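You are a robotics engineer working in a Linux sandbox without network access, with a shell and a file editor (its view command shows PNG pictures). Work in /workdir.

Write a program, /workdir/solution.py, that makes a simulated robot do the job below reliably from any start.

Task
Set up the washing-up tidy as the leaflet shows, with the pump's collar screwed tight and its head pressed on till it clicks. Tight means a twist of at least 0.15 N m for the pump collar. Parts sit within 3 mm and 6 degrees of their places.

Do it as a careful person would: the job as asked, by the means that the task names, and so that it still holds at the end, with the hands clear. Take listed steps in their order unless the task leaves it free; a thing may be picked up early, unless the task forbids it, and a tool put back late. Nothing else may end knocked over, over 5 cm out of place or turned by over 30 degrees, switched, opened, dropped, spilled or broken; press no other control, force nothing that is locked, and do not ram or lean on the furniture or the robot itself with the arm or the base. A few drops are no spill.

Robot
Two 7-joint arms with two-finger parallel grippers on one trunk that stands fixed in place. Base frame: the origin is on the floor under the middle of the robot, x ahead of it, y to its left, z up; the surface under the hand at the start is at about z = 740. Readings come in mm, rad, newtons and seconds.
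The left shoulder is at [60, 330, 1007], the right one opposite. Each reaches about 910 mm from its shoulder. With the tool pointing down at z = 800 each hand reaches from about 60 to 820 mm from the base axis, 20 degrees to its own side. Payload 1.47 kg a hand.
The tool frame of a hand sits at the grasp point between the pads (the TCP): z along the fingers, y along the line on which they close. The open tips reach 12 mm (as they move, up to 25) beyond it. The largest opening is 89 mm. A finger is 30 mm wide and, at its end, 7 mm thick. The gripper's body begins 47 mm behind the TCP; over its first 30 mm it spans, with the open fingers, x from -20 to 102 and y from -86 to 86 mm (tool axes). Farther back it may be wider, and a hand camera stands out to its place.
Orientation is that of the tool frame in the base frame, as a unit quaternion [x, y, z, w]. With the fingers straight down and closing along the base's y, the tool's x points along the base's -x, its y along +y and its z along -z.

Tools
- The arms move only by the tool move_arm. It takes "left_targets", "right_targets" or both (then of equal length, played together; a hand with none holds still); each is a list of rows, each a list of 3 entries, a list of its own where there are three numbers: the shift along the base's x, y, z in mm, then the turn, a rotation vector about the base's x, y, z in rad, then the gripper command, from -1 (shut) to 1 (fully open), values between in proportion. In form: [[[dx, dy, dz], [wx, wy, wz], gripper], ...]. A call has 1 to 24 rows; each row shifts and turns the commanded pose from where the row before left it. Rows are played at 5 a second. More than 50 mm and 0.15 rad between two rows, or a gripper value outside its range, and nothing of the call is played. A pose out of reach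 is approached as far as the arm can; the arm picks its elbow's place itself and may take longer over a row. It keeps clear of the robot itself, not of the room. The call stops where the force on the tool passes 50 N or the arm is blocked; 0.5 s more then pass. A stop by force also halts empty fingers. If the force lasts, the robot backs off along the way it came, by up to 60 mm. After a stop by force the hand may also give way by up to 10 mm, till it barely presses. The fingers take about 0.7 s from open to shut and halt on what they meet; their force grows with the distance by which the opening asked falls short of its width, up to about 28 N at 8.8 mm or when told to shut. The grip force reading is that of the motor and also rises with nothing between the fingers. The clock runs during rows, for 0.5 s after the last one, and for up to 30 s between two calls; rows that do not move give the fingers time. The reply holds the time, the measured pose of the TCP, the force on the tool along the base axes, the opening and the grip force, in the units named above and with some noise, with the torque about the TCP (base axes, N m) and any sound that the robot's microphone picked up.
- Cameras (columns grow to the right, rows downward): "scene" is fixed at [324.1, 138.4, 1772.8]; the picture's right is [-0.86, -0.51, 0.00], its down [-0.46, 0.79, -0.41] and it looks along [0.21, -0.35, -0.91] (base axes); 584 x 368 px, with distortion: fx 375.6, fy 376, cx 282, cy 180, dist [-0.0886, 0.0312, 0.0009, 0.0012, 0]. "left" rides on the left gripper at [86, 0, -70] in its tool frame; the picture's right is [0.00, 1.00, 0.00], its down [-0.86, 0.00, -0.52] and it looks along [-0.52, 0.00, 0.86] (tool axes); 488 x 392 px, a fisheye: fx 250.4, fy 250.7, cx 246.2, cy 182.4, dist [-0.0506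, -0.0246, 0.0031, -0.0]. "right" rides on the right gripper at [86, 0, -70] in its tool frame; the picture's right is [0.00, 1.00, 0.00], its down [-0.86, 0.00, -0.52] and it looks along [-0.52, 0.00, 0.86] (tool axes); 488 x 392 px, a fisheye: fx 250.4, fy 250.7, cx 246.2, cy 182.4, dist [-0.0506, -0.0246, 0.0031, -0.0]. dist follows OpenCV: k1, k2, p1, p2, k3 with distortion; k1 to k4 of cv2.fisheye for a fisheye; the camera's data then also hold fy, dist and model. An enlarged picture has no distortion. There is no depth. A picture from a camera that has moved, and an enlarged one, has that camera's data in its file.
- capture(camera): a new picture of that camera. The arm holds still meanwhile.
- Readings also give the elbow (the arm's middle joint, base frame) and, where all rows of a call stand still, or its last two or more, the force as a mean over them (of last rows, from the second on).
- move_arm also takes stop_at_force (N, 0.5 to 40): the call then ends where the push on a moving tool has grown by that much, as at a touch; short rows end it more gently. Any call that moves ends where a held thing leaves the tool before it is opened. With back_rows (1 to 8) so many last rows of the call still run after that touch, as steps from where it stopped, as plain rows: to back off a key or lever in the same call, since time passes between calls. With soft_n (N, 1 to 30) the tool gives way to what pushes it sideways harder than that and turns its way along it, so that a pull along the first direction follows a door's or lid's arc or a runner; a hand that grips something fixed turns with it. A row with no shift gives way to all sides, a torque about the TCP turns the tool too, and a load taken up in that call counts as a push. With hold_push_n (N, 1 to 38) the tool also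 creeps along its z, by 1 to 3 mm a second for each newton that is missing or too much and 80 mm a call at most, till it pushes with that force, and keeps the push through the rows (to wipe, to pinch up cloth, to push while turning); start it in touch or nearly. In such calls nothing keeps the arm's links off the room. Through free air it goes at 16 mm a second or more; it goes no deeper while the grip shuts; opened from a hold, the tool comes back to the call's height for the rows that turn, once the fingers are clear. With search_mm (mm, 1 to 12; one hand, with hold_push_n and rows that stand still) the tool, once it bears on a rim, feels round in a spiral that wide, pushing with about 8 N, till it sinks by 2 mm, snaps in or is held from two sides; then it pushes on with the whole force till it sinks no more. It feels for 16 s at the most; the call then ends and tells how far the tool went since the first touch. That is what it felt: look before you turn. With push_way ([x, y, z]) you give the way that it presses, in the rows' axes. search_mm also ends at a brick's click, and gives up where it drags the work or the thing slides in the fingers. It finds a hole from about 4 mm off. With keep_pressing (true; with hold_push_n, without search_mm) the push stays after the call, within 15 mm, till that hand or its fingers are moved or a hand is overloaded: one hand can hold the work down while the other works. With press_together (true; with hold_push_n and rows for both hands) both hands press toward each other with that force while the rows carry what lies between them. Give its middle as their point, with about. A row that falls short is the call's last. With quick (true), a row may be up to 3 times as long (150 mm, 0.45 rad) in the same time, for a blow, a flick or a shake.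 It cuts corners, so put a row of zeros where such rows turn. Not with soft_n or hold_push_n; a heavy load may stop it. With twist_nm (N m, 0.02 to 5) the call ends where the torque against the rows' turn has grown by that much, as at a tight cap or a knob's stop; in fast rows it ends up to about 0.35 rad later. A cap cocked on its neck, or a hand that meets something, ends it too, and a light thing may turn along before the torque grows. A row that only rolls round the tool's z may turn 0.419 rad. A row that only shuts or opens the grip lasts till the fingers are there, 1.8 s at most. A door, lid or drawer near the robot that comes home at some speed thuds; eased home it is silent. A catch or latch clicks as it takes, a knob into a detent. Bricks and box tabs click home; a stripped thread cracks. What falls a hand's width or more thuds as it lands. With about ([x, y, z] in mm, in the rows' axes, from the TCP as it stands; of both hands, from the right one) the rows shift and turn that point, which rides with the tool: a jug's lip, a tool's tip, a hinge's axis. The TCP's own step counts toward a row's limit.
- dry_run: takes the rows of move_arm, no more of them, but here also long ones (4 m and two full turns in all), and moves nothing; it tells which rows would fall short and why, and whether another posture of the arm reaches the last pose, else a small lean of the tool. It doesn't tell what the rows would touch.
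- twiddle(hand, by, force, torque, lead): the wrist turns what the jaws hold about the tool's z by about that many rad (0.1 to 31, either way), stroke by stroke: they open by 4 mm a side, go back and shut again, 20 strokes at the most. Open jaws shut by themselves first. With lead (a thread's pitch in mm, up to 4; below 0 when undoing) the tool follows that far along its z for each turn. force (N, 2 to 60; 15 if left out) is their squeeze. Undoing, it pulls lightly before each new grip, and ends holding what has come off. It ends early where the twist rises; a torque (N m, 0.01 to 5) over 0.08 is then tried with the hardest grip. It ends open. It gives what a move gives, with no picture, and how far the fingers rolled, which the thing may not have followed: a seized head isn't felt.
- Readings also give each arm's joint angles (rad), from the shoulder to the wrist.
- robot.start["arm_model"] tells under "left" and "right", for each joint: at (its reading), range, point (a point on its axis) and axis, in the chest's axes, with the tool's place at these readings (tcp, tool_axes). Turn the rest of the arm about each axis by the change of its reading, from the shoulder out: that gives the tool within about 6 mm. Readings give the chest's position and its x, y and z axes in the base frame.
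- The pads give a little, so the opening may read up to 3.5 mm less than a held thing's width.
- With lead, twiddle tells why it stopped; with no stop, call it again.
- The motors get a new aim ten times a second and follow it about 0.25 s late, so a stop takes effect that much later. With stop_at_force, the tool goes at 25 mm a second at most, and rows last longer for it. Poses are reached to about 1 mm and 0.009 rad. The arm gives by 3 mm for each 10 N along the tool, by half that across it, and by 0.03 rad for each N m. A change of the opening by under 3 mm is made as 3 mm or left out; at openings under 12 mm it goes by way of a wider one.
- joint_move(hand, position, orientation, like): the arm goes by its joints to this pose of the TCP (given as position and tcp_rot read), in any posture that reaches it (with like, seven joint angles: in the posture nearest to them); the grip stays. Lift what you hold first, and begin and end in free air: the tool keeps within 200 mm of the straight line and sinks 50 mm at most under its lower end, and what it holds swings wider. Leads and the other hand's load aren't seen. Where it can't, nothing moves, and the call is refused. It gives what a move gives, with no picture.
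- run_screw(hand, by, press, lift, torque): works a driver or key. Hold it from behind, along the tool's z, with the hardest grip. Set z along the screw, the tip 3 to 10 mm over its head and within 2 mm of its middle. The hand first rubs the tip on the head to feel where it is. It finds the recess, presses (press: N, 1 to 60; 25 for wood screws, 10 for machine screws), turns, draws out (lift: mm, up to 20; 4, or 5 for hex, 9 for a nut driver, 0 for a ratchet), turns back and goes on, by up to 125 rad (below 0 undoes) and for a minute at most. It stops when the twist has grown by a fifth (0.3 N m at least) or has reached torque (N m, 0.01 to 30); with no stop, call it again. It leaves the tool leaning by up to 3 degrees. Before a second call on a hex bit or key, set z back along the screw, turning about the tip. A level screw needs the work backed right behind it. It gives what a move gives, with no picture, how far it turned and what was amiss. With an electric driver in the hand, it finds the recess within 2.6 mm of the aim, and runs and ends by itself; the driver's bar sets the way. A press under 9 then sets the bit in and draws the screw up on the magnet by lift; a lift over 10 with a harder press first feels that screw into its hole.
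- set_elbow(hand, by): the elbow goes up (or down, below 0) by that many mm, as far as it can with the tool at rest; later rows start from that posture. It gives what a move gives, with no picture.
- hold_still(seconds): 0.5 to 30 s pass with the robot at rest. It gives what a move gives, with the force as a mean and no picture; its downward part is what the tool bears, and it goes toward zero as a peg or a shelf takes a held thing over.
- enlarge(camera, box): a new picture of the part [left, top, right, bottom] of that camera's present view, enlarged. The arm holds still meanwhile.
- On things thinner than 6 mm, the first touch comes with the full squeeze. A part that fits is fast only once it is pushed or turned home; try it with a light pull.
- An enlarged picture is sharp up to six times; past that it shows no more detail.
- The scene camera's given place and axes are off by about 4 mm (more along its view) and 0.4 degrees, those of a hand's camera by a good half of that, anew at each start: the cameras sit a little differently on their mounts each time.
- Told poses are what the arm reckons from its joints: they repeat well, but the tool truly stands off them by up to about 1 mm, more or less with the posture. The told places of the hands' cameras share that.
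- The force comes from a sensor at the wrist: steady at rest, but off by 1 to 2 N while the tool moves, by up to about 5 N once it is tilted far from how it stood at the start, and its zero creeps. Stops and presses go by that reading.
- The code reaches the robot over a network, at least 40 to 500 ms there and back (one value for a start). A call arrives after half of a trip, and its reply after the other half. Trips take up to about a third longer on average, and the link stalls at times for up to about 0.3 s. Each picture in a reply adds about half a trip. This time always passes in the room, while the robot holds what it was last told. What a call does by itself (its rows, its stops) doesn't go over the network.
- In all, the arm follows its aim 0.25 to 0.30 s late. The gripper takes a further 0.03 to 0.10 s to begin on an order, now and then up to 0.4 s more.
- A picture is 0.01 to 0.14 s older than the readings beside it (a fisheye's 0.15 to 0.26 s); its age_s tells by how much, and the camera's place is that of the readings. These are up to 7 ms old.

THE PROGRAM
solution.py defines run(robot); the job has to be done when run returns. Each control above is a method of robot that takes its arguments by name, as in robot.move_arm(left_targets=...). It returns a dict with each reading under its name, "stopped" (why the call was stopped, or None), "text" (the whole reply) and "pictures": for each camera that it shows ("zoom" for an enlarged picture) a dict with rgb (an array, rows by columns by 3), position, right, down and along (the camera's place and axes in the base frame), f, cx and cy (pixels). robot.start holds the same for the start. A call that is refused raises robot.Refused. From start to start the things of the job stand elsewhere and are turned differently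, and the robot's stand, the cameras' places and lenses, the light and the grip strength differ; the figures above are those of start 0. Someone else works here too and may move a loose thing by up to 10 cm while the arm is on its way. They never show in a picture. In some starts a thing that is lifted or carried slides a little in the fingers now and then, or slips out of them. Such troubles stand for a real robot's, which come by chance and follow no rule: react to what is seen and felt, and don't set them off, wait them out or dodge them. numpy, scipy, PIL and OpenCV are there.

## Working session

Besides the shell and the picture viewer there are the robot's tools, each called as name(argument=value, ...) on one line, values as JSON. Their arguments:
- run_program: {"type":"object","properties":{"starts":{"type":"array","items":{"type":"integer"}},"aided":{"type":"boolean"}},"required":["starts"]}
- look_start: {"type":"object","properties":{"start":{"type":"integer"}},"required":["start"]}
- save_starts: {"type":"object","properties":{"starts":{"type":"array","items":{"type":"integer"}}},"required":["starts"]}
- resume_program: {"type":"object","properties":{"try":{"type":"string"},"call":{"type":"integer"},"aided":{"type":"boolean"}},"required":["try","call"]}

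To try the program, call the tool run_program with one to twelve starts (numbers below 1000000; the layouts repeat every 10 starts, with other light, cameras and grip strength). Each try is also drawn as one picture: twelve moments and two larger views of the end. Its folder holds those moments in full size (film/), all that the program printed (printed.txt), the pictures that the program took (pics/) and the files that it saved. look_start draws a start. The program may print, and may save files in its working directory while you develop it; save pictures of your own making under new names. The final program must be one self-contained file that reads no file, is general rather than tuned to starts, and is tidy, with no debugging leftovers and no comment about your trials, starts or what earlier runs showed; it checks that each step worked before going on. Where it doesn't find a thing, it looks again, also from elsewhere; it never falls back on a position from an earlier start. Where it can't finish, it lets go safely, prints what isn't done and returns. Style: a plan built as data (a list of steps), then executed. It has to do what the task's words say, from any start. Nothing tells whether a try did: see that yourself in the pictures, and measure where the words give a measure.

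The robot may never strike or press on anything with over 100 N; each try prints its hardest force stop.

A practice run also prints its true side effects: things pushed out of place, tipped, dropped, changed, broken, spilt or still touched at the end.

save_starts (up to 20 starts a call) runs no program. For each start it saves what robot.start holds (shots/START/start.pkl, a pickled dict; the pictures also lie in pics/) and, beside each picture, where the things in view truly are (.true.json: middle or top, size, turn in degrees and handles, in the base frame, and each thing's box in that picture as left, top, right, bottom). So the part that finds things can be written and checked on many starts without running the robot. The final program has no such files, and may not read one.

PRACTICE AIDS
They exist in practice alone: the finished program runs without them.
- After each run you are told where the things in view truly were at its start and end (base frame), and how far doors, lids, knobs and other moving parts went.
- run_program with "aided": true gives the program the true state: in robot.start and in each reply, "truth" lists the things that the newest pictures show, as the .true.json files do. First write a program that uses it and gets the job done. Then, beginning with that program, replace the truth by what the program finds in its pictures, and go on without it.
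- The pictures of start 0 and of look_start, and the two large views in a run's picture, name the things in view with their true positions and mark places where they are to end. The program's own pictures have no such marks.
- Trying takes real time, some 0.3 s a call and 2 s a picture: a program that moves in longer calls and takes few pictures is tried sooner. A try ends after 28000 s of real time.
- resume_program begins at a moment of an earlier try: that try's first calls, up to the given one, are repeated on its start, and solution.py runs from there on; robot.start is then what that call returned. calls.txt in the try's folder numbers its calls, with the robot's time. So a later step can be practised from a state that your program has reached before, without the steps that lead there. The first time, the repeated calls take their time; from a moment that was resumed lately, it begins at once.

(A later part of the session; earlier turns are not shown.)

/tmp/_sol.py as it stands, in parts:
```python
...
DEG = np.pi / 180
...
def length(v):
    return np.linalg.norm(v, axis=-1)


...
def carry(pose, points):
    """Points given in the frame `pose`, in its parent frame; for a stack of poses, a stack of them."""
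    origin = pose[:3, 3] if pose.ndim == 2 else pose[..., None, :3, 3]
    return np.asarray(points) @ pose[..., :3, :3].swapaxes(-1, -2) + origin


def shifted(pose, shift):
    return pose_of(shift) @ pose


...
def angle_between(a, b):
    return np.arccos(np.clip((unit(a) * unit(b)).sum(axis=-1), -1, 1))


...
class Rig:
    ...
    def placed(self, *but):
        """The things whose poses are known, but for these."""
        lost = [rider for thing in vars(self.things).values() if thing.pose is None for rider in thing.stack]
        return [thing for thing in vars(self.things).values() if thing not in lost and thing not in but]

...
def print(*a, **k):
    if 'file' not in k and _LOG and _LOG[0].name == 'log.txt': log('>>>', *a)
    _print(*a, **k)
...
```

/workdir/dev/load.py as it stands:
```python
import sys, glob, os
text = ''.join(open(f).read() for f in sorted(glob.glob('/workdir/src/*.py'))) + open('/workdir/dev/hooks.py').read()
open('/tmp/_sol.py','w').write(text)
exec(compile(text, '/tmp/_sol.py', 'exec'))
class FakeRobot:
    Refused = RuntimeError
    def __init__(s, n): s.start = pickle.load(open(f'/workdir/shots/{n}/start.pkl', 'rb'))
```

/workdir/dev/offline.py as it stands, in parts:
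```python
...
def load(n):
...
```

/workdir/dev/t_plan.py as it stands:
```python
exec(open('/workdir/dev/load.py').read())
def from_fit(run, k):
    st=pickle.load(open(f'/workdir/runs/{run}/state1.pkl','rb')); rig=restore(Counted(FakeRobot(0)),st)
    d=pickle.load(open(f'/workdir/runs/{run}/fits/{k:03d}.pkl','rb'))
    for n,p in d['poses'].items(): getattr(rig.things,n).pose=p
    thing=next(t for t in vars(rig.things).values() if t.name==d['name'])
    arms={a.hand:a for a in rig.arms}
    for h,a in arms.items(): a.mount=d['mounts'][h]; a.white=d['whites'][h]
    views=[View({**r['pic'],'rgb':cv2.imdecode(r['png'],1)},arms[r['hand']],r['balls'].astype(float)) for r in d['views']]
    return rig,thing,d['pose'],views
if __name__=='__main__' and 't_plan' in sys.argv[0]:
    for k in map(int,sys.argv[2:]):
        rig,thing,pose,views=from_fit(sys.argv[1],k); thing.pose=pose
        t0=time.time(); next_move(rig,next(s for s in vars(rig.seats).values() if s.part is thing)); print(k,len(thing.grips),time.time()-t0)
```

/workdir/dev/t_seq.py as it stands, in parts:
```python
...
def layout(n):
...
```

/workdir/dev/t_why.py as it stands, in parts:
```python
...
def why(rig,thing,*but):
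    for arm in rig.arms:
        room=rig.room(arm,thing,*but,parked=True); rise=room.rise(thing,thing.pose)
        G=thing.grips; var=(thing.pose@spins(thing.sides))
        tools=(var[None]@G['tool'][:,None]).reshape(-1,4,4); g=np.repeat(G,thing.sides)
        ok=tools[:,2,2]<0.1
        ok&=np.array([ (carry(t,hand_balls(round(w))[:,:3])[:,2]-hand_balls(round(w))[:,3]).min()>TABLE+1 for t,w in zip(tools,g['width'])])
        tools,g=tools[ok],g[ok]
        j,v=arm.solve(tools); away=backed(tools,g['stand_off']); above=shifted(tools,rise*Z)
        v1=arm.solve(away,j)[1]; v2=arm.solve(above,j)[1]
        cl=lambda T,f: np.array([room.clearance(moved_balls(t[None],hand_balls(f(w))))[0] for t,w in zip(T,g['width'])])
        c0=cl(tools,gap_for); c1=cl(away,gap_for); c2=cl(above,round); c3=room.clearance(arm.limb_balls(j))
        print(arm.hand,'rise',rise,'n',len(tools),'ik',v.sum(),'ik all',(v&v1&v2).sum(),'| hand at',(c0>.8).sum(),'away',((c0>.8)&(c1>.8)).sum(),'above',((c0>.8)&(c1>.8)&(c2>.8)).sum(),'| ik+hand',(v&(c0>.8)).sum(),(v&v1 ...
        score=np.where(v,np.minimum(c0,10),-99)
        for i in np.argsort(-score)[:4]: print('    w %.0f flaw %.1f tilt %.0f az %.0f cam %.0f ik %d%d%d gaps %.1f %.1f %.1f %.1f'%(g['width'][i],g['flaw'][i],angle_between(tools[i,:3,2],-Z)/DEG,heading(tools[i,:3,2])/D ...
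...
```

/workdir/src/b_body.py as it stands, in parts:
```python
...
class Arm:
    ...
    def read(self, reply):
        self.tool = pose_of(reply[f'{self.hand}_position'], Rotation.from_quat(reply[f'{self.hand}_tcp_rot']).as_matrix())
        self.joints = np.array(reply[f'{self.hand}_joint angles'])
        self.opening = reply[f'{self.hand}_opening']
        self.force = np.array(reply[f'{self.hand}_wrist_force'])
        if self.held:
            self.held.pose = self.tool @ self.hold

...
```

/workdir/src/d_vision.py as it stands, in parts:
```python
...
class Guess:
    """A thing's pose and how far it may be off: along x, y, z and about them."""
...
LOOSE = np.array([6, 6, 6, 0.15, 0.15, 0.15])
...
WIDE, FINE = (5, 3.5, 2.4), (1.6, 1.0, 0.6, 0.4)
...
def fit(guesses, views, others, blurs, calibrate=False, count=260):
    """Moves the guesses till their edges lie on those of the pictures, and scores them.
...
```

```bash
cd /workdir && export OMP_NUM_THREADS=1 OPENBLAS_NUM_THREADS=1; sed -i 's/away=backed(/away=withdrawn(/' dev/t_why.py; cat > /tmp/w.py <<'E'
exec(open('/workdir/dev/t_seq.py').read())
rig=layout(4); th=rig.things; th.cradle.pose=rig.seats.cradle.pose
why(rig,th.dish); print('no collar'); why(rig,th.dish,th.collar); print('no barrel'); why(rig,th.dish,th.barrel)
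E
python3 /tmp/w.py
```

```text
left rise 25 n 528 ik 114 ik all 114 | hand at 135 away 116 above 114 | ik+hand 0 0 0 limbs 0
    w 54 flaw 0.5 tilt 23 az -68 cam -68 ik 111 gaps -3.0 -1.2 -1.1 27.1 [ 0.3   1.16  0.03  0.86  0.35  0.89 -1.07]
    w 54 flaw 0.5 tilt 22 az -68 cam 112 ik 111 gaps -3.0 -1.2 -1.1 27.1 [0.3  1.16 0.03 0.86 0.35 0.89 2.07]
    w 54 flaw 0.5 tilt 45 az -83 cam -83 ik 111 gaps -4.4 9.7 -1.0 1.3 [ 0.17  1.22  0.07  0.86  0.86  0.98 -1.73]
    w 54 flaw 0.5 tilt 30 az -68 cam -68 ik 111 gaps -4.5 -4.4 -5.1 4.2 [ 0.27  1.09  0.05  1.04  0.54  0.75 -1.25]
right rise 25 n 528 ik 69 ik all 68 | hand at 135 away 116 above 114 | ik+hand 0 0 0 limbs 0
    w 54 flaw 0.5 tilt 45 az 82 cam 82 ik 111 gaps -8.9 -6.1 -11.7 23.8 [ 0.28  1.34  0.07  0.67  0.82  0.95 -1.58]
    w 54 flaw 0.5 tilt 52 az 82 cam 82 ik 111 gaps -9.9 -10.1 -13.8 1.7 [ 0.25  1.32  0.08  0.74  1.    0.94 -1.75]
    w 54 flaw 0.5 tilt 52 az 22 cam 22 ik 111 gaps -13.2 -14.9 -12.9 16.4 [ 0.59  1.09 -0.09  1.43  0.3  -0.29 -0.13]
    w 54 flaw 0.5 tilt 60 az 82 cam 82 ik 111 gaps -14.4 -15.0 -14.6 -18.2 [ 0.22  1.34  0.09  0.76  1.17  0.97 -1.89]
no collar
left rise 25 n 528 ik 114 ik all 114 | hand at 135 away 116 above 114 | ik+hand 0 0 0 limbs 0
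    w 54 flaw 0.5 tilt 23 az -68 cam -68 ik 111 gaps -3.0 -1.2 -1.1 27.1 [ 0.3   1.16  0.03  0.86  0.35  0.89 -1.07]
    w 54 flaw 0.5 tilt 22 az -68 cam 112 ik 111 gaps -3.0 -1.2 -1.1 27.1 [0.3  1.16 0.03 0.86 0.35 0.89 2.07]
    w 54 flaw 0.5 tilt 45 az -83 cam -83 ik 111 gaps -4.4 9.7 -1.0 1.3 [ 0.17  1.22  0.07  0.86  0.86  0.98 -1.73]
    w 54 flaw 0.5 tilt 30 az -68 cam -68 ik 111 gaps -4.5 -4.4 -5.1 4.2 [ 0.27  1.09  0.05  1.04  0.54  0.75 -1.25]
right rise 25 n 528 ik 69 ik all 68 | hand at 135 away 116 above 114 | ik+hand 0 0 0 limbs 0
    w 54 flaw 0.5 tilt 45 az 82 cam 82 ik 111 gaps -8.9 -6.1 -11.7 23.8 [ 0.28  1.34  0.07  0.67  0.82  0.95 -1.58]
    w 54 flaw 0.5 tilt 52 az 82 cam 82 ik 111 gaps -9.9 -10.1 -13.8 1.7 [ 0.25  1.32  0.08  0.74  1.    0.94 -1.75]
    w 54 flaw 0.5 tilt 52 az 22 cam 22 ik 111 gaps -13.2 -14.9 -12.9 16.4 [ 0.59  1.09 -0.09  1.43  0.3  -0.29 -0.13]
    w 54 flaw 0.5 tilt 60 az 82 cam 82 ik 111 gaps -14.4 -15.0 -14.6 -18.2 [ 0.22  1.34  0.09  0.76  1.17  0.97 -1.89]
no barrel
left rise 25 n 528 ik 114 ik all 114 | hand at 135 away 116 above 114 | ik+hand 0 0 0 limbs 0
    w 54 flaw 0.5 tilt 23 az -68 cam -68 ik 111 gaps -3.0 -1.2 -1.1 40.0 [ 0.3   1.16  0.03  0.86  0.35  0.89 -1.07]
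    w 54 flaw 0.5 tilt 22 az -68 cam 112 ik 111 gaps -3.0 -1.2 -1.1 40.0 [0.3  1.16 0.03 0.86 0.35 0.89 2.07]
    w 54 flaw 0.5 tilt 45 az -83 cam -83 ik 111 gaps -4.4 9.7 -1.0 16.1 [ 0.17  1.22  0.07  0.86  0.86  0.98 -1.73]
    w 54 flaw 0.5 tilt 30 az -68 cam -68 ik 111 gaps -4.5 -4.4 -5.1 40.0 [ 0.27  1.09  0.05  1.04  0.54  0.75 -1.25]
right rise 25 n 528 ik 69 ik all 68 | hand at 135 away 116 above 114 | ik+hand 0 0 0 limbs 0
    w 54 flaw 0.5 tilt 45 az 82 cam 82 ik 111 gaps -8.9 -6.1 -11.7 23.8 [ 0.28  1.34  0.07  0.67  0.82  0.95 -1.58]
    w 54 flaw 0.5 tilt 52 az 82 cam 82 ik 111 gaps -9.9 -10.1 -13.8 1.7 [ 0.25  1.32  0.08  0.74  1.    0.94 -1.75]
    w 54 flaw 0.5 tilt 52 az 22 cam 22 ik 111 gaps -13.2 -14.9 -12.9 16.4 [ 0.59  1.09 -0.09  1.43  0.3  -0.29 -0.13]
    w 54 flaw 0.5 tilt 60 az 82 cam 82 ik 111 gaps -14.4 -15.0 -14.6 -18.2 [ 0.22  1.34  0.09  0.76  1.17  0.97 -1.89]
```

```bash
cd /workdir && sed -n '/^STEP 2/,/^STEP 4/p' runs/017_start3/log.txt | cut -c1-200; sed -n '/^STEP 3/,/^STEP 4/p' runs/017_start0/log.txt | cut -c1-200
```

```text
STEP 2 set the brush dish into the round pocket call 120 t 210.7 cpu 61
  move brush dish right cost 1.5 w 54 flaw 0.5 final True | tilt 0 az -34 cam -54 -> tilt 0 az 0 cam -90 at [ 548. -122.  757.] up [0. 0. 1.]
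   [20] brush dish mid [ 642.3 -242.1  762.8] tilt 0.3 yaw 125.0 score 0.73 [0.72 0.76] share [0.94 1.  ] moved 3.6 {t0 s0.73 g299 c0.86 | t178 s0.87 g232 c0.88 | t0 s0.73 g296 c0.91 | t147 s0.27 g15 
   gripped 53.1 of 54.0 off [0.  0.1 0.6] force [-0.1  0.1  2.5]
   [21] brush dish mid [ 642.5 -243.   787.1] tilt 0.8 yaw 125.6 score 0.69 [0.65 0.74] share [0.75 0.89] moved 0.9 
  move brush dish right cost 0.6 w 54 flaw 0.5 final True | tilt 1 az 26 cam -54 -> tilt 1 az -170 cam 165 at [ 548. -122.  757.] up [0. 0. 1.]
   [22] brush dish mid [ 549.7 -122.2  792.3] tilt 0.5 yaw -11.2 score 0.83 [0.81 0.86] share [0.55 0.89] moved 2.1 
   [23] tray mid [561.8 -41.1 759.2] tilt 0.0 yaw -89.9 score 0.75 [0.85 0.74] share [0.21 0.25] moved 1.4 
   miss [ -0.7  -0.9 -23.   -0.2   0.4   0. ]
   bears at [ 0.4 -0.   1.1  0.1 -0.1  0. ] force [0.  0.1 0.8]
   [24] brush dish mid [ 549.8 -123.9  766.9] tilt 3.2 yaw -14.8 score 0.61 [0.64 0.62] share [0.43 0.8 ] moved 3.6 
   [25] tray mid [561.5 -41.3 759.4] tilt 0.0 yaw -89.8 score 0.80 [0.89 0.82] share [0.21 0.31] moved 0.4 
   seated miss [-1.7  0.7  2.5  1.1  3.   0. ] True
STEP 3 stand the brush in its dish call 152 t 276.4 cpu 84
  move palm brush right cost 0.9 w 42 flaw 0.0 final True | tilt 0 az -176 cam -15 -> tilt 0 az 0 cam -15 at [ 550. -124.  759.] up [0. 0. 1.]
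   [26] palm brush mid [ 716.6 -177.4  786.4] tilt 0.1 yaw 112.0 score 0.67 [0.65 0.72] share [1. 1.] moved 4.0 {t0 s0.67 g264 c0.95 | t0 s0.67 g265 c0.95 | t15 s0.35 g69 c0.95 | t45 s0.26 g19 c0.73 |
   gripped 41.3 of 42.0 off [-0.1  0.5  0.4] force [0.  0.3 0.2]
   [27] palm brush mid [ 716.5 -177.1  810.9] tilt 0.4 yaw 153.6 score 0.53 [0.63 0.45] share [0.86 0.88] moved 0.1 
  move palm brush right cost 0.7 w 42 flaw 0.0 final True | tilt 0 az 146 cam -15 -> tilt 0 az 60 cam -30 at [ 550. -124.  759.] up [0. 0. 1.]
   [28] palm brush mid [ 549.1 -123.8  823.1] tilt 0.4 yaw 147.4 score 0.62 [0.62 0.63] share [0.86 0.89] moved 1.5 
   [29] brush dish mid [ 551.8 -124.6  767.9] tilt 3.2 yaw -13.5 score 0.63 [0.79 0.5 ] share [0.45 0.41] moved 2.3 
   miss [  2.8  -1.  -27.3  -0.1   0.4   0. ]
   ! call 178 t 342 move_arm 6 stopped in row 8 (right hand): the force on the tool changed by as much as was asked; the commanded pose now lies on the row's line, as far along as t  
   bears at [-0.7  0.2  3.3  0.3  0.1  0.1] force [0.7 0.4 0.7]
   [30] palm brush mid [ 551.4 -124.5  799.2] tilt 0.1 yaw 151.0 score 0.74 [0.68 0.82] share [0.81 0.82] moved 0.2 
   [31] brush dish mid [ 549.2 -123.7  769.2] tilt 3.2 yaw -14.7 score 0.69 [0.63 0.79] share [0.43 0.45] moved 3.0 
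   seated miss [-1.8  0.7 -2.2 -0.  -0.   0. ] True
STEP 4 stand the flask in the square pocket call 183 t 347.8 cpu 112
STEP 3 stand the brush in its dish call 150 t 286.3 cpu 81
  move palm brush right cost 10.5 w 34 flaw 1.0 final True | tilt 25 az -20 cam 2 -> tilt 90 az 105 cam 105 at [ 549. -171.  762.] up [0. 0. 1.]
   [26] palm brush mid [ 766.6 -259.   772.9] tilt 66.8 yaw -10.7 score 0.58 [0.66 0.53] share [0.93 1.  ] moved 1.0 {t67 s0.57 g235 c0.83 | t67 s0.58 g239 c0.89 | t67 s0.58 g245 c0.87 | t38 s0.22 g4 
   gripped 33.5 of 34.0 off [-0.3 -0.3  0.2] force [0.2 0.2 0.5]
   [27] palm brush mid [ 763.6 -259.1  792.7] tilt 79.1 yaw 142.6 score 0.50 [0.6  0.41] share [0.89 0.82] moved 6.1 
  move palm brush right cost 11.3 w 34 flaw 1.0 final False | tilt 24 az -20 cam 2 -> tilt 12 az -90 cam -91 at [ 675. -263.  771.] up [-0. -1.  0.]
   bears at [ 0.9 -0.8 -1.5  0.2  0.   0.1] force [-0.2  0.3  0.2]
  move palm brush right cost 5.6 w 34 flaw 1.0 final True | tilt 30 az 90 cam -90 -> tilt 60 az 135 cam 135 at [ 549. -171.  762.] up [0. 0. 1.]
   [28] palm brush mid [ 669.8 -296.6  770.1] tilt 90.0 yaw -88.4 score 0.53 [0.59 0.49] share [1. 1.] moved 6.8 {t90 s0.53 g212 c0.87 | t90 s0.53 g215 c0.92 | t40 s0.29 g27 c0.90 | t40 s0.26 g16 c0.8
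   changed [-6.39  2.46  0.3  -0.    0.   -0.  ]
  move palm brush right cost 5.5 w 34 flaw 1.0 final True | tilt 30 az 90 cam -90 -> tilt 60 az 135 cam 135 at [ 549. -171.  762.] up [0. 0. 1.]
   [29] palm brush mid [ 669.8 -296.8  770.2] tilt 90.0 yaw -111.9 score 0.54 [0.58 0.51] share [1. 1.] moved 0.2 {t90 s0.54 g216 c0.88 | t90 s0.53 g214 c0.93 | t38 s0.30 g30 c0.87 | t51 s0.31 g38 c0.
   gripped 33.2 of 34.0 off [ 0.3 -1.  -0. ] force [ 0.1 -0.2  0. ]
   [30] palm brush mid [ 669.9 -297.7  794.3] tilt 88.2 yaw 68.5 score 0.56 [0.52 0.65] share [0.92 0.69] moved 1.5 
  move palm brush right cost 2.9 w 34 flaw 1.0 final True | tilt 30 az 90 cam -90 -> tilt 58 az 135 cam 133 at [ 549. -171.  762.] up [0. 0. 1.]
   [31] palm brush mid [ 549.5 -171.6  829.5] tilt 2.5 yaw -44.4 score 0.70 [0.61 0.82] share [0.83 0.71] moved 1.5 
   [32] brush dish mid [ 545.  -170.5  772.8] tilt 1.2 yaw 136.3 score 0.51 [0.47 0.71] share [0.46 0.15] moved 4.8 
   miss [ -5.4   2.6 -28.8   2.1   1.4   0. ]
   [33] palm brush mid [ 544.9 -170.8  831.6] tilt 0.2 yaw -51.0 score 0.70 [0.63 0.81] share [0.85 0.72] moved 1.0 
   [34] brush dish mid [ 547.9 -172.   772.6] tilt 1.1 yaw 134.9 score 0.74 [0.65 0.91] share [0.45 0.39] moved 3.2 
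   miss [  3.   -1.  -31.2  -0.1  -0.2  -0. ]
   [35] palm brush mid [ 547.5 -171.5  830. ] tilt 0.2 yaw -45.1 score 0.72 [0.63 0.86] share [0.81 0.72] moved 0.3 
   [36] brush dish mid [ 547.8 -171.9  772.7] tilt 1.1 yaw 134.7 score 0.71 [0.62 0.88] share [0.46 0.36] moved 0.2 
   miss [  0.3  -0.3 -29.5  -0.1  -0.1  -0. ]
   bears at [-0.1  0.1  1.7 -0.3 -0.1 -0. ] force [-0.1  0.2  0.4]
   [37] palm brush mid [ 547.5 -171.4  801.5] tilt 1.1 yaw -46.7 score 0.66 [0.74 0.6 ] share [0.81 0.81] moved 0.8 
   [38] brush dish mid [ 544.6 -170.5  774.4] tilt 1.1 yaw 135.3 score 0.47 [0.49 0.48] share [0.41 0.62] moved 3.9 
   seated miss [-2.4  0.7  0.7 -0.5 -0.9  0. ] False
  move palm brush right cost 1.0 w 34 flaw 1.0 final True | tilt 1 az 153 cam 135 -> tilt 0 az 0 cam 90 at [ 545. -170.  766.] up [0. 0. 1.]
   [39] palm brush mid [ 548.2 -171.   801.4] tilt 0.0 yaw -45.6 score 0.64 [0.6  0.68] share [0.64 0.85] moved 0.8 {t0 s0.64 g184 c0.72 | t0 s0.63 g182 c0.80}
   gripped 33.2 of 34.0 off [-0.  -0.4  0.7] force [0.  0.2 0.6]
   [40] palm brush mid [ 548.4 -171.9  835.8] tilt 1.3 yaw -42.6 score 0.51 [0.56 0.48] share [0.64 0.85] moved 1.3 
  move palm brush right cost 0.0 w 34 flaw 1.0 final True | tilt 0 az -86 cam 136 -> tilt 2 az -164 cam 45 at [ 545. -170.  766.] up [0. 0. 1.]
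   [41] palm brush mid [ 543.9 -168.8  832.5] tilt 1.3 yaw -131.9 score 0.59 [0.64 0.57] share [0.58 0.86] moved 1.8 
   [42] brush dish mid [ 548.7 -169.9  772.3] tilt 1.0 yaw 132.3 score 0.69 [0.73 0.69] share [0.44 0.48] moved 4.7 
   miss [  5.3  -0.4 -32.4   0.9  -0.9   0. ]
   [43] palm brush mid [ 548.5 -169.6  830.2] tilt 0.2 yaw -132.6 score 0.57 [0.62 0.56] share [0.56 0.84] moved 0.3 
   [44] brush dish mid [ 548.5 -170.   772.3] tilt 0.9 yaw 134.1 score 0.72 [0.73 0.76] share [0.46 0.46] moved 0.2 
   miss [ -0.   -0.2 -30.    0.2  -0.1  -0. ]
   bears at [ 0.2  0.1  1.3  0.1 -0.3 -0. ] force [0.2 0.3 0.7]
   [45] palm brush mid [ 549.3 -169.5  801. ] tilt 0.2 yaw -132.6 score 0.65 [0.65 0.67] share [0.67 0.84] moved 0.6 
   [46] brush dish mid [ 548.9 -170.1  772.2] tilt 0.8 yaw 135.7 score 0.78 [0.83 0.79] share [0.42 0.45] moved 0.4 
   seated miss [-0.6 -0.4 -1.  -0.   0.2 -0. ] True
STEP 4 stand the flask in the square pocket call 250 t 517.3 cpu 180
```

```bash
cd /workdir && python3 - <<'E'
p='src/d_vision.py'; s=open(p).read()
s+='''

def refit(guess, views, others, starts=()):
    """The best of several fits: from the guess, from the other starts, and from all round the best of these."""
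    def attempt(pose, blurs):
        return fit([Guess(guess.thing, pose, guess.slack)], views, others, blurs, count=180)[0]

    near = attempt(guess.pose, FINE)
    best = max([near] + [attempt(pose, WIDE + FINE) for pose in [guess.pose, *starts]],
               key=lambda each: each.score + 0.02 * (each is near))
    nudges = [sign * axis for axis, slack in zip((X, Y, Z), guess.slack) for sign in (-2.5, 2.5) if slack > 1]
    return max([best] + [attempt(shifted(best.pose, nudge), FINE[1:]) for nudge in nudges],
               key=lambda each: each.score + 0.02 * (each is best))
'''
open(p,'w').write(s)
E
cat > dev/t_refit.py <<'E'
exec(open('/workdir/dev/t_plan.py').read())
run=sys.argv[1]
for f in sorted(glob.glob(f'/workdir/runs/{run}/fits/*.pkl'))[9:]:
    k=int(f[-7:-4]); d=pickle.load(open(f,'rb'))
    if len(sys.argv)>2 and not any(w in d['name'] for w in sys.argv[2:]): continue
    rig,thing,pose,views=from_fit(run,k)
    others=[(t.mesh,t.pose) for t in rig.placed(thing)]
    old,=fit([Guess(thing,pose,LOOSE)],views,others,FINE[-1:])
    t0=time.time(); new=refit(Guess(thing,thing.pose if thing.pose is not None and length(thing.middle-old.middle)<10 else pose,LOOSE),views,others)
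    print(k,thing.name,'%.2f -> %.2f'%(old.score,new.score),np.round(new.middle,1),'d %.1f'%length(new.middle-carry(pose,thing.mesh.middle)),'tilt %.1f'%(angle_between(new.pose[:3,2],Z)/DEG),'%.1fs'%(time.time()-t0))
E
export OMP_NUM_THREADS=1 OPENBLAS_NUM_THREADS=1; python3 dev/t_refit.py 017_start0 dish brush cradle > /tmp/a.txt 2>&1 & python3 dev/t_refit.py 017_start3 dish brush cradle >/tmp/b.txt 2>&1; wait; paste /tmp/a.txt /tmp/b.txt
```

```text
9 sponge cradle 0.60 -> 0.61 [ 460.3 -303.   771.2] d 0.5 tilt 0.6 0.3s	9 sponge cradle 0.55 -> 0.62 [425.5 -84.7 763.9] d 0.2 tilt 8.0 0.3s
10 palm brush 0.62 -> 0.62 [ 765.9 -259.4  773.5] d 0.0 tilt 66.4 0.3s	10 palm brush 0.38 -> 0.63 [ 715.9 -176.   784.3] d 1.6 tilt 0.1 0.3s
11 brush dish 0.79 -> 0.80 [ 615.4 -303.8  762.7] d 0.2 tilt 0.7 0.3s	11 brush dish 0.61 -> 0.76 [ 642.7 -241.6  760.3] d 0.9 tilt 0.4 0.3s
14 sponge cradle 0.62 -> 0.61 [ 460.  -303.   771.4] d 0.5 tilt 0.2 0.3s	14 sponge cradle 0.59 -> 0.61 [426.5 -83.4 764.7] d 0.1 tilt 8.8 0.3s
15 sponge cradle 0.57 -> 0.58 [ 459.6 -303.   796. ] d 0.1 tilt 0.2 0.3s	15 sponge cradle 0.55 -> 0.56 [426.  -82.4 790.3] d 0.0 tilt 8.0 0.4s
16 sponge cradle 0.34 -> 0.63 [547.3 -88.3 804. ] d 0.2 tilt 0.2 0.4s	16 sponge cradle 0.56 -> 0.57 [548.2 -41.5 796.3] d 0.7 tilt 0.7 0.4s
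18 sponge cradle 0.34 -> 0.67 [549.3 -90.1 779.8] d 0.2 tilt 0.3 0.4s	18 sponge cradle 0.64 -> 0.61 [548.9 -40.4 778.8] d 0.7 tilt 0.8 0.4s
20 brush dish 0.79 -> 0.78 [ 615.7 -304.3  763.5] d 0.4 tilt 1.8 0.4s	20 brush dish 0.55 -> 0.70 [ 642.5 -242.2  762.6] d 0.3 tilt 0.5 0.4s
21 brush dish 0.77 -> 0.77 [ 615.6 -304.   788.5] d 0.0 tilt 1.9 0.4s	21 brush dish 0.63 -> 0.65 [ 642.5 -243.   787.1] d 0.1 tilt 0.4 0.4s
22 brush dish 0.68 -> 0.67 [ 548.6 -171.8  794.6] d 0.4 tilt 2.7 0.5s	22 brush dish 0.82 -> 0.83 [ 549.7 -122.2  792.3] d 0.1 tilt 0.5 0.4s
24 brush dish 0.60 -> 0.68 [ 549.1 -171.4  771.1] d 0.6 tilt 0.9 0.5s	24 brush dish 0.63 -> 0.79 [ 549.7 -122.6  769.3] d 2.7 tilt 1.0 0.4s
26 palm brush 0.46 -> 0.54 [ 766.5 -259.   772.5] d 0.4 tilt 66.8 0.4s	26 palm brush 0.67 -> 0.68 [ 716.6 -177.4  786.5] d 0.1 tilt 0.3 0.4s
27 palm brush 0.45 -> 0.49 [ 763.4 -259.1  792.5] d 0.3 tilt 78.9 0.4s	27 palm brush 0.50 -> 0.52 [ 716.6 -177.1  810.9] d 0.1 tilt 0.5 0.4s
28 palm brush 0.41 -> 0.53 [ 669.7 -296.5  770.1] d 0.1 tilt 89.8 0.4s	28 palm brush 0.59 -> 0.62 [ 549.  -123.8  823.2] d 0.1 tilt 0.5 0.4s
29 palm brush 0.38 -> 0.52 [ 669.8 -296.6  770.2] d 0.3 tilt 90.0 0.4s	29 brush dish 0.66 -> 0.71 [ 548.6 -123.3  770. ] d 4.0 tilt 0.6 0.4s
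30 palm brush 0.53 -> 0.54 [ 669.7 -297.5  794.5] d 0.4 tilt 88.5 0.4s	30 palm brush 0.56 -> 0.72 [ 551.4 -124.6  799.1] d 0.1 tilt 0.1 0.5s
31 palm brush 0.51 -> 0.70 [ 549.6 -171.6  829.2] d 0.3 tilt 2.5 0.4s	31 brush dish 0.67 -> 0.79 [ 548.9 -123.5  769.7] d 0.6 tilt 0.6 0.4s
32 brush dish 0.49 -> 0.74 [ 549.7 -171.9  770.9] d 5.2 tilt 2.6 0.4s	
33 palm brush 0.41 -> 0.63 [ 545.4 -170.7  830.7] d 1.0 tilt 0.1 0.4s	
34 brush dish 0.46 -> 0.60 [ 549.2 -172.5  769.4] d 3.5 tilt 2.0 0.4s	
35 palm brush 0.49 -> 0.69 [ 547.8 -171.5  829.5] d 0.6 tilt 0.1 0.4s	
36 brush dish 0.55 -> 0.71 [ 548.8 -171.9  771.7] d 1.4 tilt 1.8 0.4s	
37 palm brush 0.62 -> 0.68 [ 548.  -171.7  801.6] d 0.6 tilt 0.3 0.5s	
38 brush dish 0.57 -> 0.74 [ 548.3 -171.4  772. ] d 4.5 tilt 0.7 0.4s	
39 palm brush 0.63 -> 0.63 [ 548.2 -171.1  801.2] d 0.2 tilt 0.2 0.4s	
40 palm brush 0.51 -> 0.52 [ 548.4 -171.9  835.9] d 0.1 tilt 1.2 0.4s	
41 palm brush 0.35 -> 0.54 [ 544.  -169.1  832.1] d 0.6 tilt 1.1 0.4s	
42 brush dish 0.49 -> 0.76 [ 549.  -170.7  771.6] d 1.1 tilt 1.0 0.4s	
43 palm brush 0.40 -> 0.58 [ 548.6 -169.8  829.9] d 0.4 tilt 0.2 0.4s	
44 brush dish 0.59 -> 0.75 [ 548.7 -170.6  771.9] d 0.8 tilt 0.9 0.4s	
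45 palm brush 0.47 -> 0.64 [ 549.4 -169.9  800.2] d 0.9 tilt 0.4 0.5s	
46 brush dish 0.58 -> 0.76 [ 549.1 -170.7  771.9] d 0.7 tilt 0.9 0.4s	
```

```bash
cd /workdir && wc -l src/*.py dev/hooks.py && cat src/a_geometry.py src/b_body.py
```

```text
   190 src/a_geometry.py
   145 src/b_body.py
   238 src/c_things.py
   252 src/d_vision.py
   213 src/e_search.py
   219 src/f_room.py
   170 src/g_rig.py
   194 src/h_sight.py
   310 src/j_job.py
    80 dev/hooks.py
  2011 total
"""Sets up the washing-up tidy as its leaflet shows.

The parts are found and measured by fitting their shapes to the pictures of the hand cameras.
Grips and paths are chosen with a model of the arms and of the things on the bench.
Lengths are in mm and angles in rad; a pose is a 4 x 4 matrix.
"""
import itertools
from contextlib import contextmanager, suppress
from dataclasses import dataclass
from functools import cached_property, lru_cache
from operator import attrgetter, itemgetter
from types import SimpleNamespace

import cv2
import numpy as np
from scipy.spatial import Delaunay, cKDTree
from scipy.spatial.transform import Rotation

X, Y, Z = np.eye(3)
DEG = np.pi / 180


# ---------------------------------------------------------------- poses

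def length(v):
    return np.linalg.norm(v, axis=-1)


def unit(v):
    return np.asarray(v, float) / np.maximum(length(v), 1e-9)[..., None]


def rot(rotvec):
    return Rotation.from_rotvec(rotvec).as_matrix()


def rotvec_of(matrix):
    return Rotation.from_matrix(matrix).as_rotvec()


def pose_of(position=(0, 0, 0), axes=np.eye(3)):
    """A pose, or a stack of poses from stacks of positions or axes."""
    pose = np.zeros(np.broadcast_shapes(np.shape(position)[:-1], np.shape(axes)[:-2]) + (4, 4))
    pose[..., :3, :3], pose[..., :3, 3], pose[..., 3, 3] = axes, position, 1
    return pose


def turned(rotvec):
    return pose_of(axes=rot(rotvec))


def inv(pose):
    return np.linalg.inv(pose)


def carry(pose, points):
    """Points given in the frame `pose`, in its parent frame; for a stack of poses, a stack of them."""
    origin = pose[:3, 3] if pose.ndim == 2 else pose[..., None, :3, 3]
    return np.asarray(points) @ pose[..., :3, :3].swapaxes(-1, -2) + origin


def shifted(pose, shift):
    return pose_of(shift) @ pose


def backed(tool, by):
    """The tool's pose drawn back along its fingers."""
    return tool @ pose_of(np.multiply.outer(by, -Z))


def spins(count):
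    """Turns about z, evenly spread round the circle."""
    return turned(np.outer(np.arange(count) * 2 * np.pi / count, Z))


def twisted(pose, twist, pivot):
    """The pose turned by twist[3:] about `pivot` and shifted by twist[:3]."""
    return pose_of(pivot + twist[:3]) @ turned(twist[3:]) @ pose_of(-pivot) @ pose


def twist_between(before, after, point):
    """The shift of a point of a body, and the body's turn, from one pose to another."""
    return np.hstack([carry(after, point) - carry(before, point), rotvec_of(after[:3, :3] @ before[:3, :3].T)])


def angle_between(a, b):
    return np.arccos(np.clip((unit(a) * unit(b)).sum(axis=-1), -1, 1))


def turn_onto(a, b):
    """The shortest rotation vector that turns direction a into direction b."""
    return unit(np.cross(a, b)) * angle_between(a, b)


def spread_ways(count):
    """Directions spread evenly over all sides."""
    heights, turns = np.linspace(-1, 1, 2 * count + 1)[1::2], 2.4 * np.arange(count)
    return np.column_stack([np.sqrt(1 - heights ** 2)[:, None] * np.column_stack([np.cos(turns), np.sin(turns)]), heights])


def heading(direction):
    return np.arctan2(direction[..., 1], direction[..., 0])


def wrapped(angle, period=2 * np.pi):
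    return (angle + period / 2) % period - period / 2


# ---------------------------------------------------------------- meshes

class Mesh:
    """Triangles, with the edges that can show in a picture."""

    def __init__(self, *pieces):
        starts = np.cumsum([0] + [len(points) for points, _ in pieces])
        self.points = np.vstack([points for points, _ in pieces])
        faces = np.vstack([faces + start for (_, faces), start in zip(pieces, starts)])
        _, first, same = np.unique(np.round(self.points, 3) + 0.0, axis=0, return_index=True, return_inverse=True)
        faces = first[same.ravel()][faces]
        corners = self.points[faces]
        normals = np.cross(corners[:, 1] - corners[:, 0], corners[:, 2] - corners[:, 0])
        areas = np.linalg.norm(normals, axis=1) / 2
        self.faces, self.normals, self.areas = faces[areas > 1e-6], unit(normals[areas > 1e-6]), areas[areas > 1e-6]
        sides = np.sort(self.faces[:, [0, 1, 1, 2, 2, 0]].reshape(-1, 2), axis=1)
        order = np.lexsort(sides.T)
        pairs = np.flatnonzero((sides[order[:-1]] == sides[order[1:]]).all(axis=1))
        self.edges = sides[order[pairs]]
        self.beside = np.stack([order[pairs], order[pairs + 1]], axis=1) // 3
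        self.creased = (self.normals[self.beside[:, 0]] * self.normals[self.beside[:, 1]]).sum(axis=1) < np.cos(52 * DEG)
        self.middle = (self.points.min(axis=0) + self.points.max(axis=0)) / 2
        self.radius = np.linalg.norm(self.points - self.middle, axis=1).max()

    def scatter(self, count):
        """Points spread evenly over the surface, and the normals there."""
        chance = np.random.default_rng(0)
        which = np.searchsorted(np.cumsum(self.areas) / self.areas.sum(), (np.arange(count) + 0.5) / count)
        shares = chance.dirichlet(np.ones(3), count)
        return np.einsum('nk,nkj->nj', shares, self.points[self.faces[which]]), self.normals[which]


def loft(rings, capped=(True, True)):
    """A skin over closed rings of equally many points, which run anticlockwise about the way it grows."""
    rings = np.array(rings, float)
    if capped[0]:
        rings = np.concatenate([np.broadcast_to(rings[0].mean(axis=0), rings[:1].shape), rings])
    if capped[1]:
        rings = np.concatenate([rings, np.broadcast_to(rings[-1].mean(axis=0), rings[:1].shape)])
    index = np.arange(rings.shape[0] * rings.shape[1]).reshape(rings.shape[:2])
    beside = np.roll(index, -1, axis=1)
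    faces = np.stack([index[:-1], beside[:-1], beside[1:], index[:-1], beside[1:], index[1:]], axis=-1)
    return rings.reshape(-1, 3), faces.reshape(-1, 3)


def ring(half_x, half_y, corner, z, at=(0, 0), steps=4):
    """A rectangle with round corners; a circle where all three sizes agree."""
    angles = (np.arange(4)[:, None] + np.linspace(0, 1, steps + 1)) * np.pi / 2
    signs = np.array([[1, 1], [-1, 1], [-1, -1], [1, -1]])[:, None]
    flat = signs * [half_x - corner, half_y - corner] + corner * np.stack([np.cos(angles), np.sin(angles)], axis=-1)
    return np.column_stack([flat.reshape(-1, 2) + at, np.full(4 * (steps + 1), z)])


def lathe(profile, steps=10):
    """A round body from (radius, height) pairs, listed from the bottom outward and up."""
    return loft([ring(r, r, r, z, steps=steps) for r, z in profile])


def block(low, high):
    (x, y, _), (half_x, half_y, _) = np.add(low, high) / 2, np.subtract(high, low) / 2
    return loft([ring(half_x, half_y, 0, z, (x, y), 1) for z in (low[2], high[2])])


def tube(path, radius):
    """A round bar along (x, z) points."""
    path = np.array([(x, 0, z) for x, z in path], float)
    legs = unit(np.diff(path, axis=0))
    ways = unit(np.vstack([legs[:1], legs[:-1] + legs[1:], legs[-1:]]))
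    circle = ring(radius, radius, radius, 0)
    return loft([point + circle[:, :1] * np.cross(Y, way) + circle[:, 1:2] * Y for point, way in zip(path, ways)])


def plate(outline, holes):
    """A level face inside one ring, with holes."""
    def dense(loop):
        ends = np.roll(loop, -1, axis=0)
        return np.vstack([np.linspace(a, b, int(np.linalg.norm(b - a) // 12) + 1, endpoint=False) for a, b in zip(loop, ends)])
    loops = [dense(loop) for loop in [outline] + holes]
    points = np.vstack(loops)
    owner = np.repeat(np.arange(len(loops)), [len(loop) for loop in loops])
    faces = Delaunay(points[:, :2]).simplices
    return points, faces[(owner[faces] != owner[faces[:, :1]]).any(axis=1) | (owner[faces[:, 0]] == 0)]


# ---------------------------------------------------------------- the robot's body

TABLE = 740.0
WIDE_OPEN = 88.8
CAMERA = pose_of((85.8, 0, -70.3), np.column_stack([Y, unit((-0.8559, 0, -0.5172)), unit((-0.5172, 0, 0.8559))]))
PARKED = np.array([0.0, -0.55, 0.0, 2.15, 0.0, 1.45, -2.5])
LOWEST = np.array([-1.7, -1.3, -0.9, 0.58, -2.2, -1.4, -2.88])     # joint ranges, with room to spare
HIGHEST = np.array([1.7, 1.7, 0.9, 2.8, 2.2, 2.4, 2.88])


def tip_length(opening):
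    """How far the finger tips reach beyond the TCP."""
    return np.sqrt(55 ** 2 - (opening / 2 - 8.9) ** 2) - 30


def withdrawn(tool, by):
    """The tool's pose drawn back from a grip: upward where the fingers point about down, else along them."""
    closing, fingers = tool[..., :3, 1], tool[..., :3, 2]
    way = np.where(fingers[..., 2:] < -np.cos(35 * DEG), unit(Z - closing * closing[..., 2:]), -fingers)
    return shifted(tool, way * np.asarray(by)[..., None])


def ball_block(low, high, radius):
    """Balls (x, y, z, radius) that fill a box."""
    spans = [np.linspace(a + radius, b - radius, int(np.ceil((b - a) / (1.4 * radius) - 0.42))) if b - a > 2 * radius
             else [(a + b) / 2] for a, b in zip(low, high)]
    return np.array([(*centre, radius) for centre in itertools.product(*spans)])


def ball_row(start, end, radius):
    count = int(np.ceil(length(np.subtract(end, start)) / (0.8 * radius))) + 1
    return np.column_stack([np.linspace(start, end, count), np.full(count, radius)])


@lru_cache(None)
def hand_balls(opening):
    """Balls that cover a gripper with its camera, in the tool's frame."""
    pad, tip = opening / 2, tip_length(opening)
    knuckle = (0, np.interp(opening, (0, 44, 89), (38, 58, 73)), np.interp(opening, (0, 44, 89), (-39, -52, -68)))
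    finger = np.vstack([ball_block((-16, pad, tip - 44), (16, pad + 6.5, tip), 3.25),
                        ball_block((-9, pad, tip - 52), (9, pad + 14, tip - 7), 7),
                        ball_row((0, pad + 14, tip - 56), knuckle, 16)])
    return np.vstack([finger, finger * [1, -1, 1, 1],
                      ball_block((-24, -56, -90), (24, 56, -45), 20), ball_block((-42, -56, -155), (42, 56, -70), 28),
                      ball_block((68, -16, -101), (112, 16, -54), 16), ball_row((80, 0, -92), (37, 0, -120), 16),
                      ball_block((-61, -30, -128), (-29, 30, -72), 16), ball_row((0, 0, -150), (0, 0, -250), 50)])


class Arm:
    """One arm: its kinematics, its last readings and what it holds."""

    def __init__(self, hand, start):
        model = start['arm_model'][hand]
        chest = pose_of(start['chest position'], np.transpose(start['chest axes']))
        self.hand, self.lens = hand, start['pictures'][hand]
        self.zero = np.array(model['at'])
        self.pivots, self.axes = carry(chest, model['point']), unit(model['axis']) @ chest[:3, :3].T
        self.zero_tool = chest @ pose_of(model['tcp'], rot(rotvec_of(np.transpose(model['tool_axes']))))
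        shoulder, _, upper, elbow, wrist = self.pivots[:5]
        forearm = self.axes[4] * (self.axes[4] @ (elbow - wrist))
        outward = self.axes * np.sign(shoulder[1])
        bulge = wrist + 80 * outward[5]
        self.limbs = {1: ball_row(shoulder - 60 * outward[1], upper, 75),
                      3: np.vstack([ball_row(elbow - 40 * outward[3], elbow + 60 * outward[3], 65),
                                    ball_row(wrist + forearm, wrist + 0.6 * forearm, 60)]),
                      4: np.vstack([ball_row(wrist + 0.55 * forearm, bulge + 0.25 * forearm, 52),
                                    ball_row(bulge + 0.25 * forearm, bulge, 48)]),
                      5: np.vstack([ball_row(bulge, wrist - 25 * outward[5], 50), ball_row(wrist, backed(self.zero_tool, 250)[:3, 3], 52)])}
        self.mount = np.eye(4)      # where the camera truly sits, in the frame of its told pose
        self.white = None           # the bench's colour to this camera
        self.order = 1.0            # the gripper's standing command
        self.held = None            # the thing in the fingers
        self.hold = None            # its pose in the tool's frame
        self.grip = None            # the grip with which it was taken
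        self.source = None          # the tool's pose when it was taken
        self.read(start)

    def read(self, reply):
        self.tool = pose_of(reply[f'{self.hand}_position'], Rotation.from_quat(reply[f'{self.hand}_tcp_rot']).as_matrix())
        self.joints = np.array(reply[f'{self.hand}_joint angles'])
        self.opening = reply[f'{self.hand}_opening']
        self.force = np.array(reply[f'{self.hand}_wrist_force'])
        if self.held:
            self.held.pose = self.tool @ self.hold

    def links(self, joints):
        """For each row of joint angles, how each link has moved from the model's posture."""
        turns = rot(((joints - self.zero)[..., None] * self.axes).reshape(-1, 3)).reshape(-1, 7, 3, 3)
        links = pose_of(self.pivots - (turns @ self.pivots[..., None])[..., 0], turns)
        for i in range(1, 7):
            links[:, i] = links[:, i - 1] @ links[:, i]
        return links

    def tools(self, joints):
        return self.links(joints)[:, 6] @ self.zero_tool

    def solve(self, targets, seeds=None):
        """Joint angles with the elbow up for a stack of tool poses, and which of them are in reach."""
        joints = np.array(np.broadcast_to(PARKED if seeds is None else seeds, (len(targets), 7)))
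        if seeds is None:
            joints[:, 0] = self.axes[0, 2] * heading(backed(targets, 250)[:, :3, 3] - self.pivots[0])
        for damping in np.geomspace(60, 3, 18 if seeds is None else 10):
            links = self.links(joints)
            tools = links[:, 6] @ self.zero_tool
            axes = (links[:, :6, :3, :3] @ self.axes[:6, :, None])[..., 0]
            pivots = (links[:, :6, :3, :3] @ self.pivots[:6, :, None])[..., 0] + links[:, :6, :3, 3]
            effects = np.concatenate([np.cross(axes, tools[:, None, :3, 3] - pivots),
                                      200 * np.cross(axes, tools[:, None, :3, 2])], axis=2)
            misses = np.hstack([(targets - tools)[:, :3, 3], 200 * (targets - tools)[:, :3, 2]])
            pull = (damping * np.array([0, 0, 0.9, 0, 0.25, 0])) ** 2
            steps = np.linalg.solve(effects @ effects.swapaxes(1, 2) + np.diag(pull + damping ** 2),
                                    effects @ misses[..., None] - (pull * joints[:, :6])[..., None])[..., 0]
            steps /= np.maximum(np.abs(steps).max(axis=1, keepdims=True) / 0.5, 1)
            joints[:, :6] = np.clip(joints[:, :6] + steps, LOWEST[:6], HIGHEST[:6])
        left = inv(self.tools(joints)) @ targets
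        joints[:, 6] += heading(left[:, :3, 0]) * np.sign(self.axes[6] @ self.zero_tool[:3, 2])
        if seeds is None:
            joints[:, 6] = wrapped(joints[:, 6])
        return joints, (length(left[:, :3, 3]) < 1.5) & (length(left[:, :2, 2]) < 0.01) & (np.abs(joints[:, 6]) < HIGHEST[6])

    def limb_balls(self, joints):
        links = self.links(joints)
        return np.concatenate([moved_balls(links[:, link], balls) for link, balls in self.limbs.items()], axis=1)

    def balls(self, joints, loaded=True):
        """Balls that cover the arm, its hand and its load in each of these postures."""
        balls = hand_balls(round(self.opening))
        if self.held and loaded:
            balls = np.vstack([balls, moved_balls(self.hold, self.held.balls)])
        return np.concatenate([self.limb_balls(joints), moved_balls(self.tools(joints), balls)], axis=1)


def moved_balls(poses, balls):
    centres = carry(poses, balls[:, :3])
    return np.concatenate([centres, np.broadcast_to(balls[:, 3:], centres.shape[:-1] + (1,))], axis=-1)


def strain(joints):
    """How awkward postures are: a swung elbow, a stretched or folded arm, a straight wrist, a joint near its end."""
    _, _, swing, elbow, twist, wrist, roll = np.abs(joints).T
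    excesses = [swing / 0.45, twist / 1.6, (1.0 - elbow) / 0.4, (elbow - 2.45) / 0.25,
                (0.45 - wrist) / 0.35, (wrist - 2.0) / 0.3, (roll - 2.55) / 0.35]
    return sum(np.maximum(excess, 0) ** 2 for excess in excesses)
```

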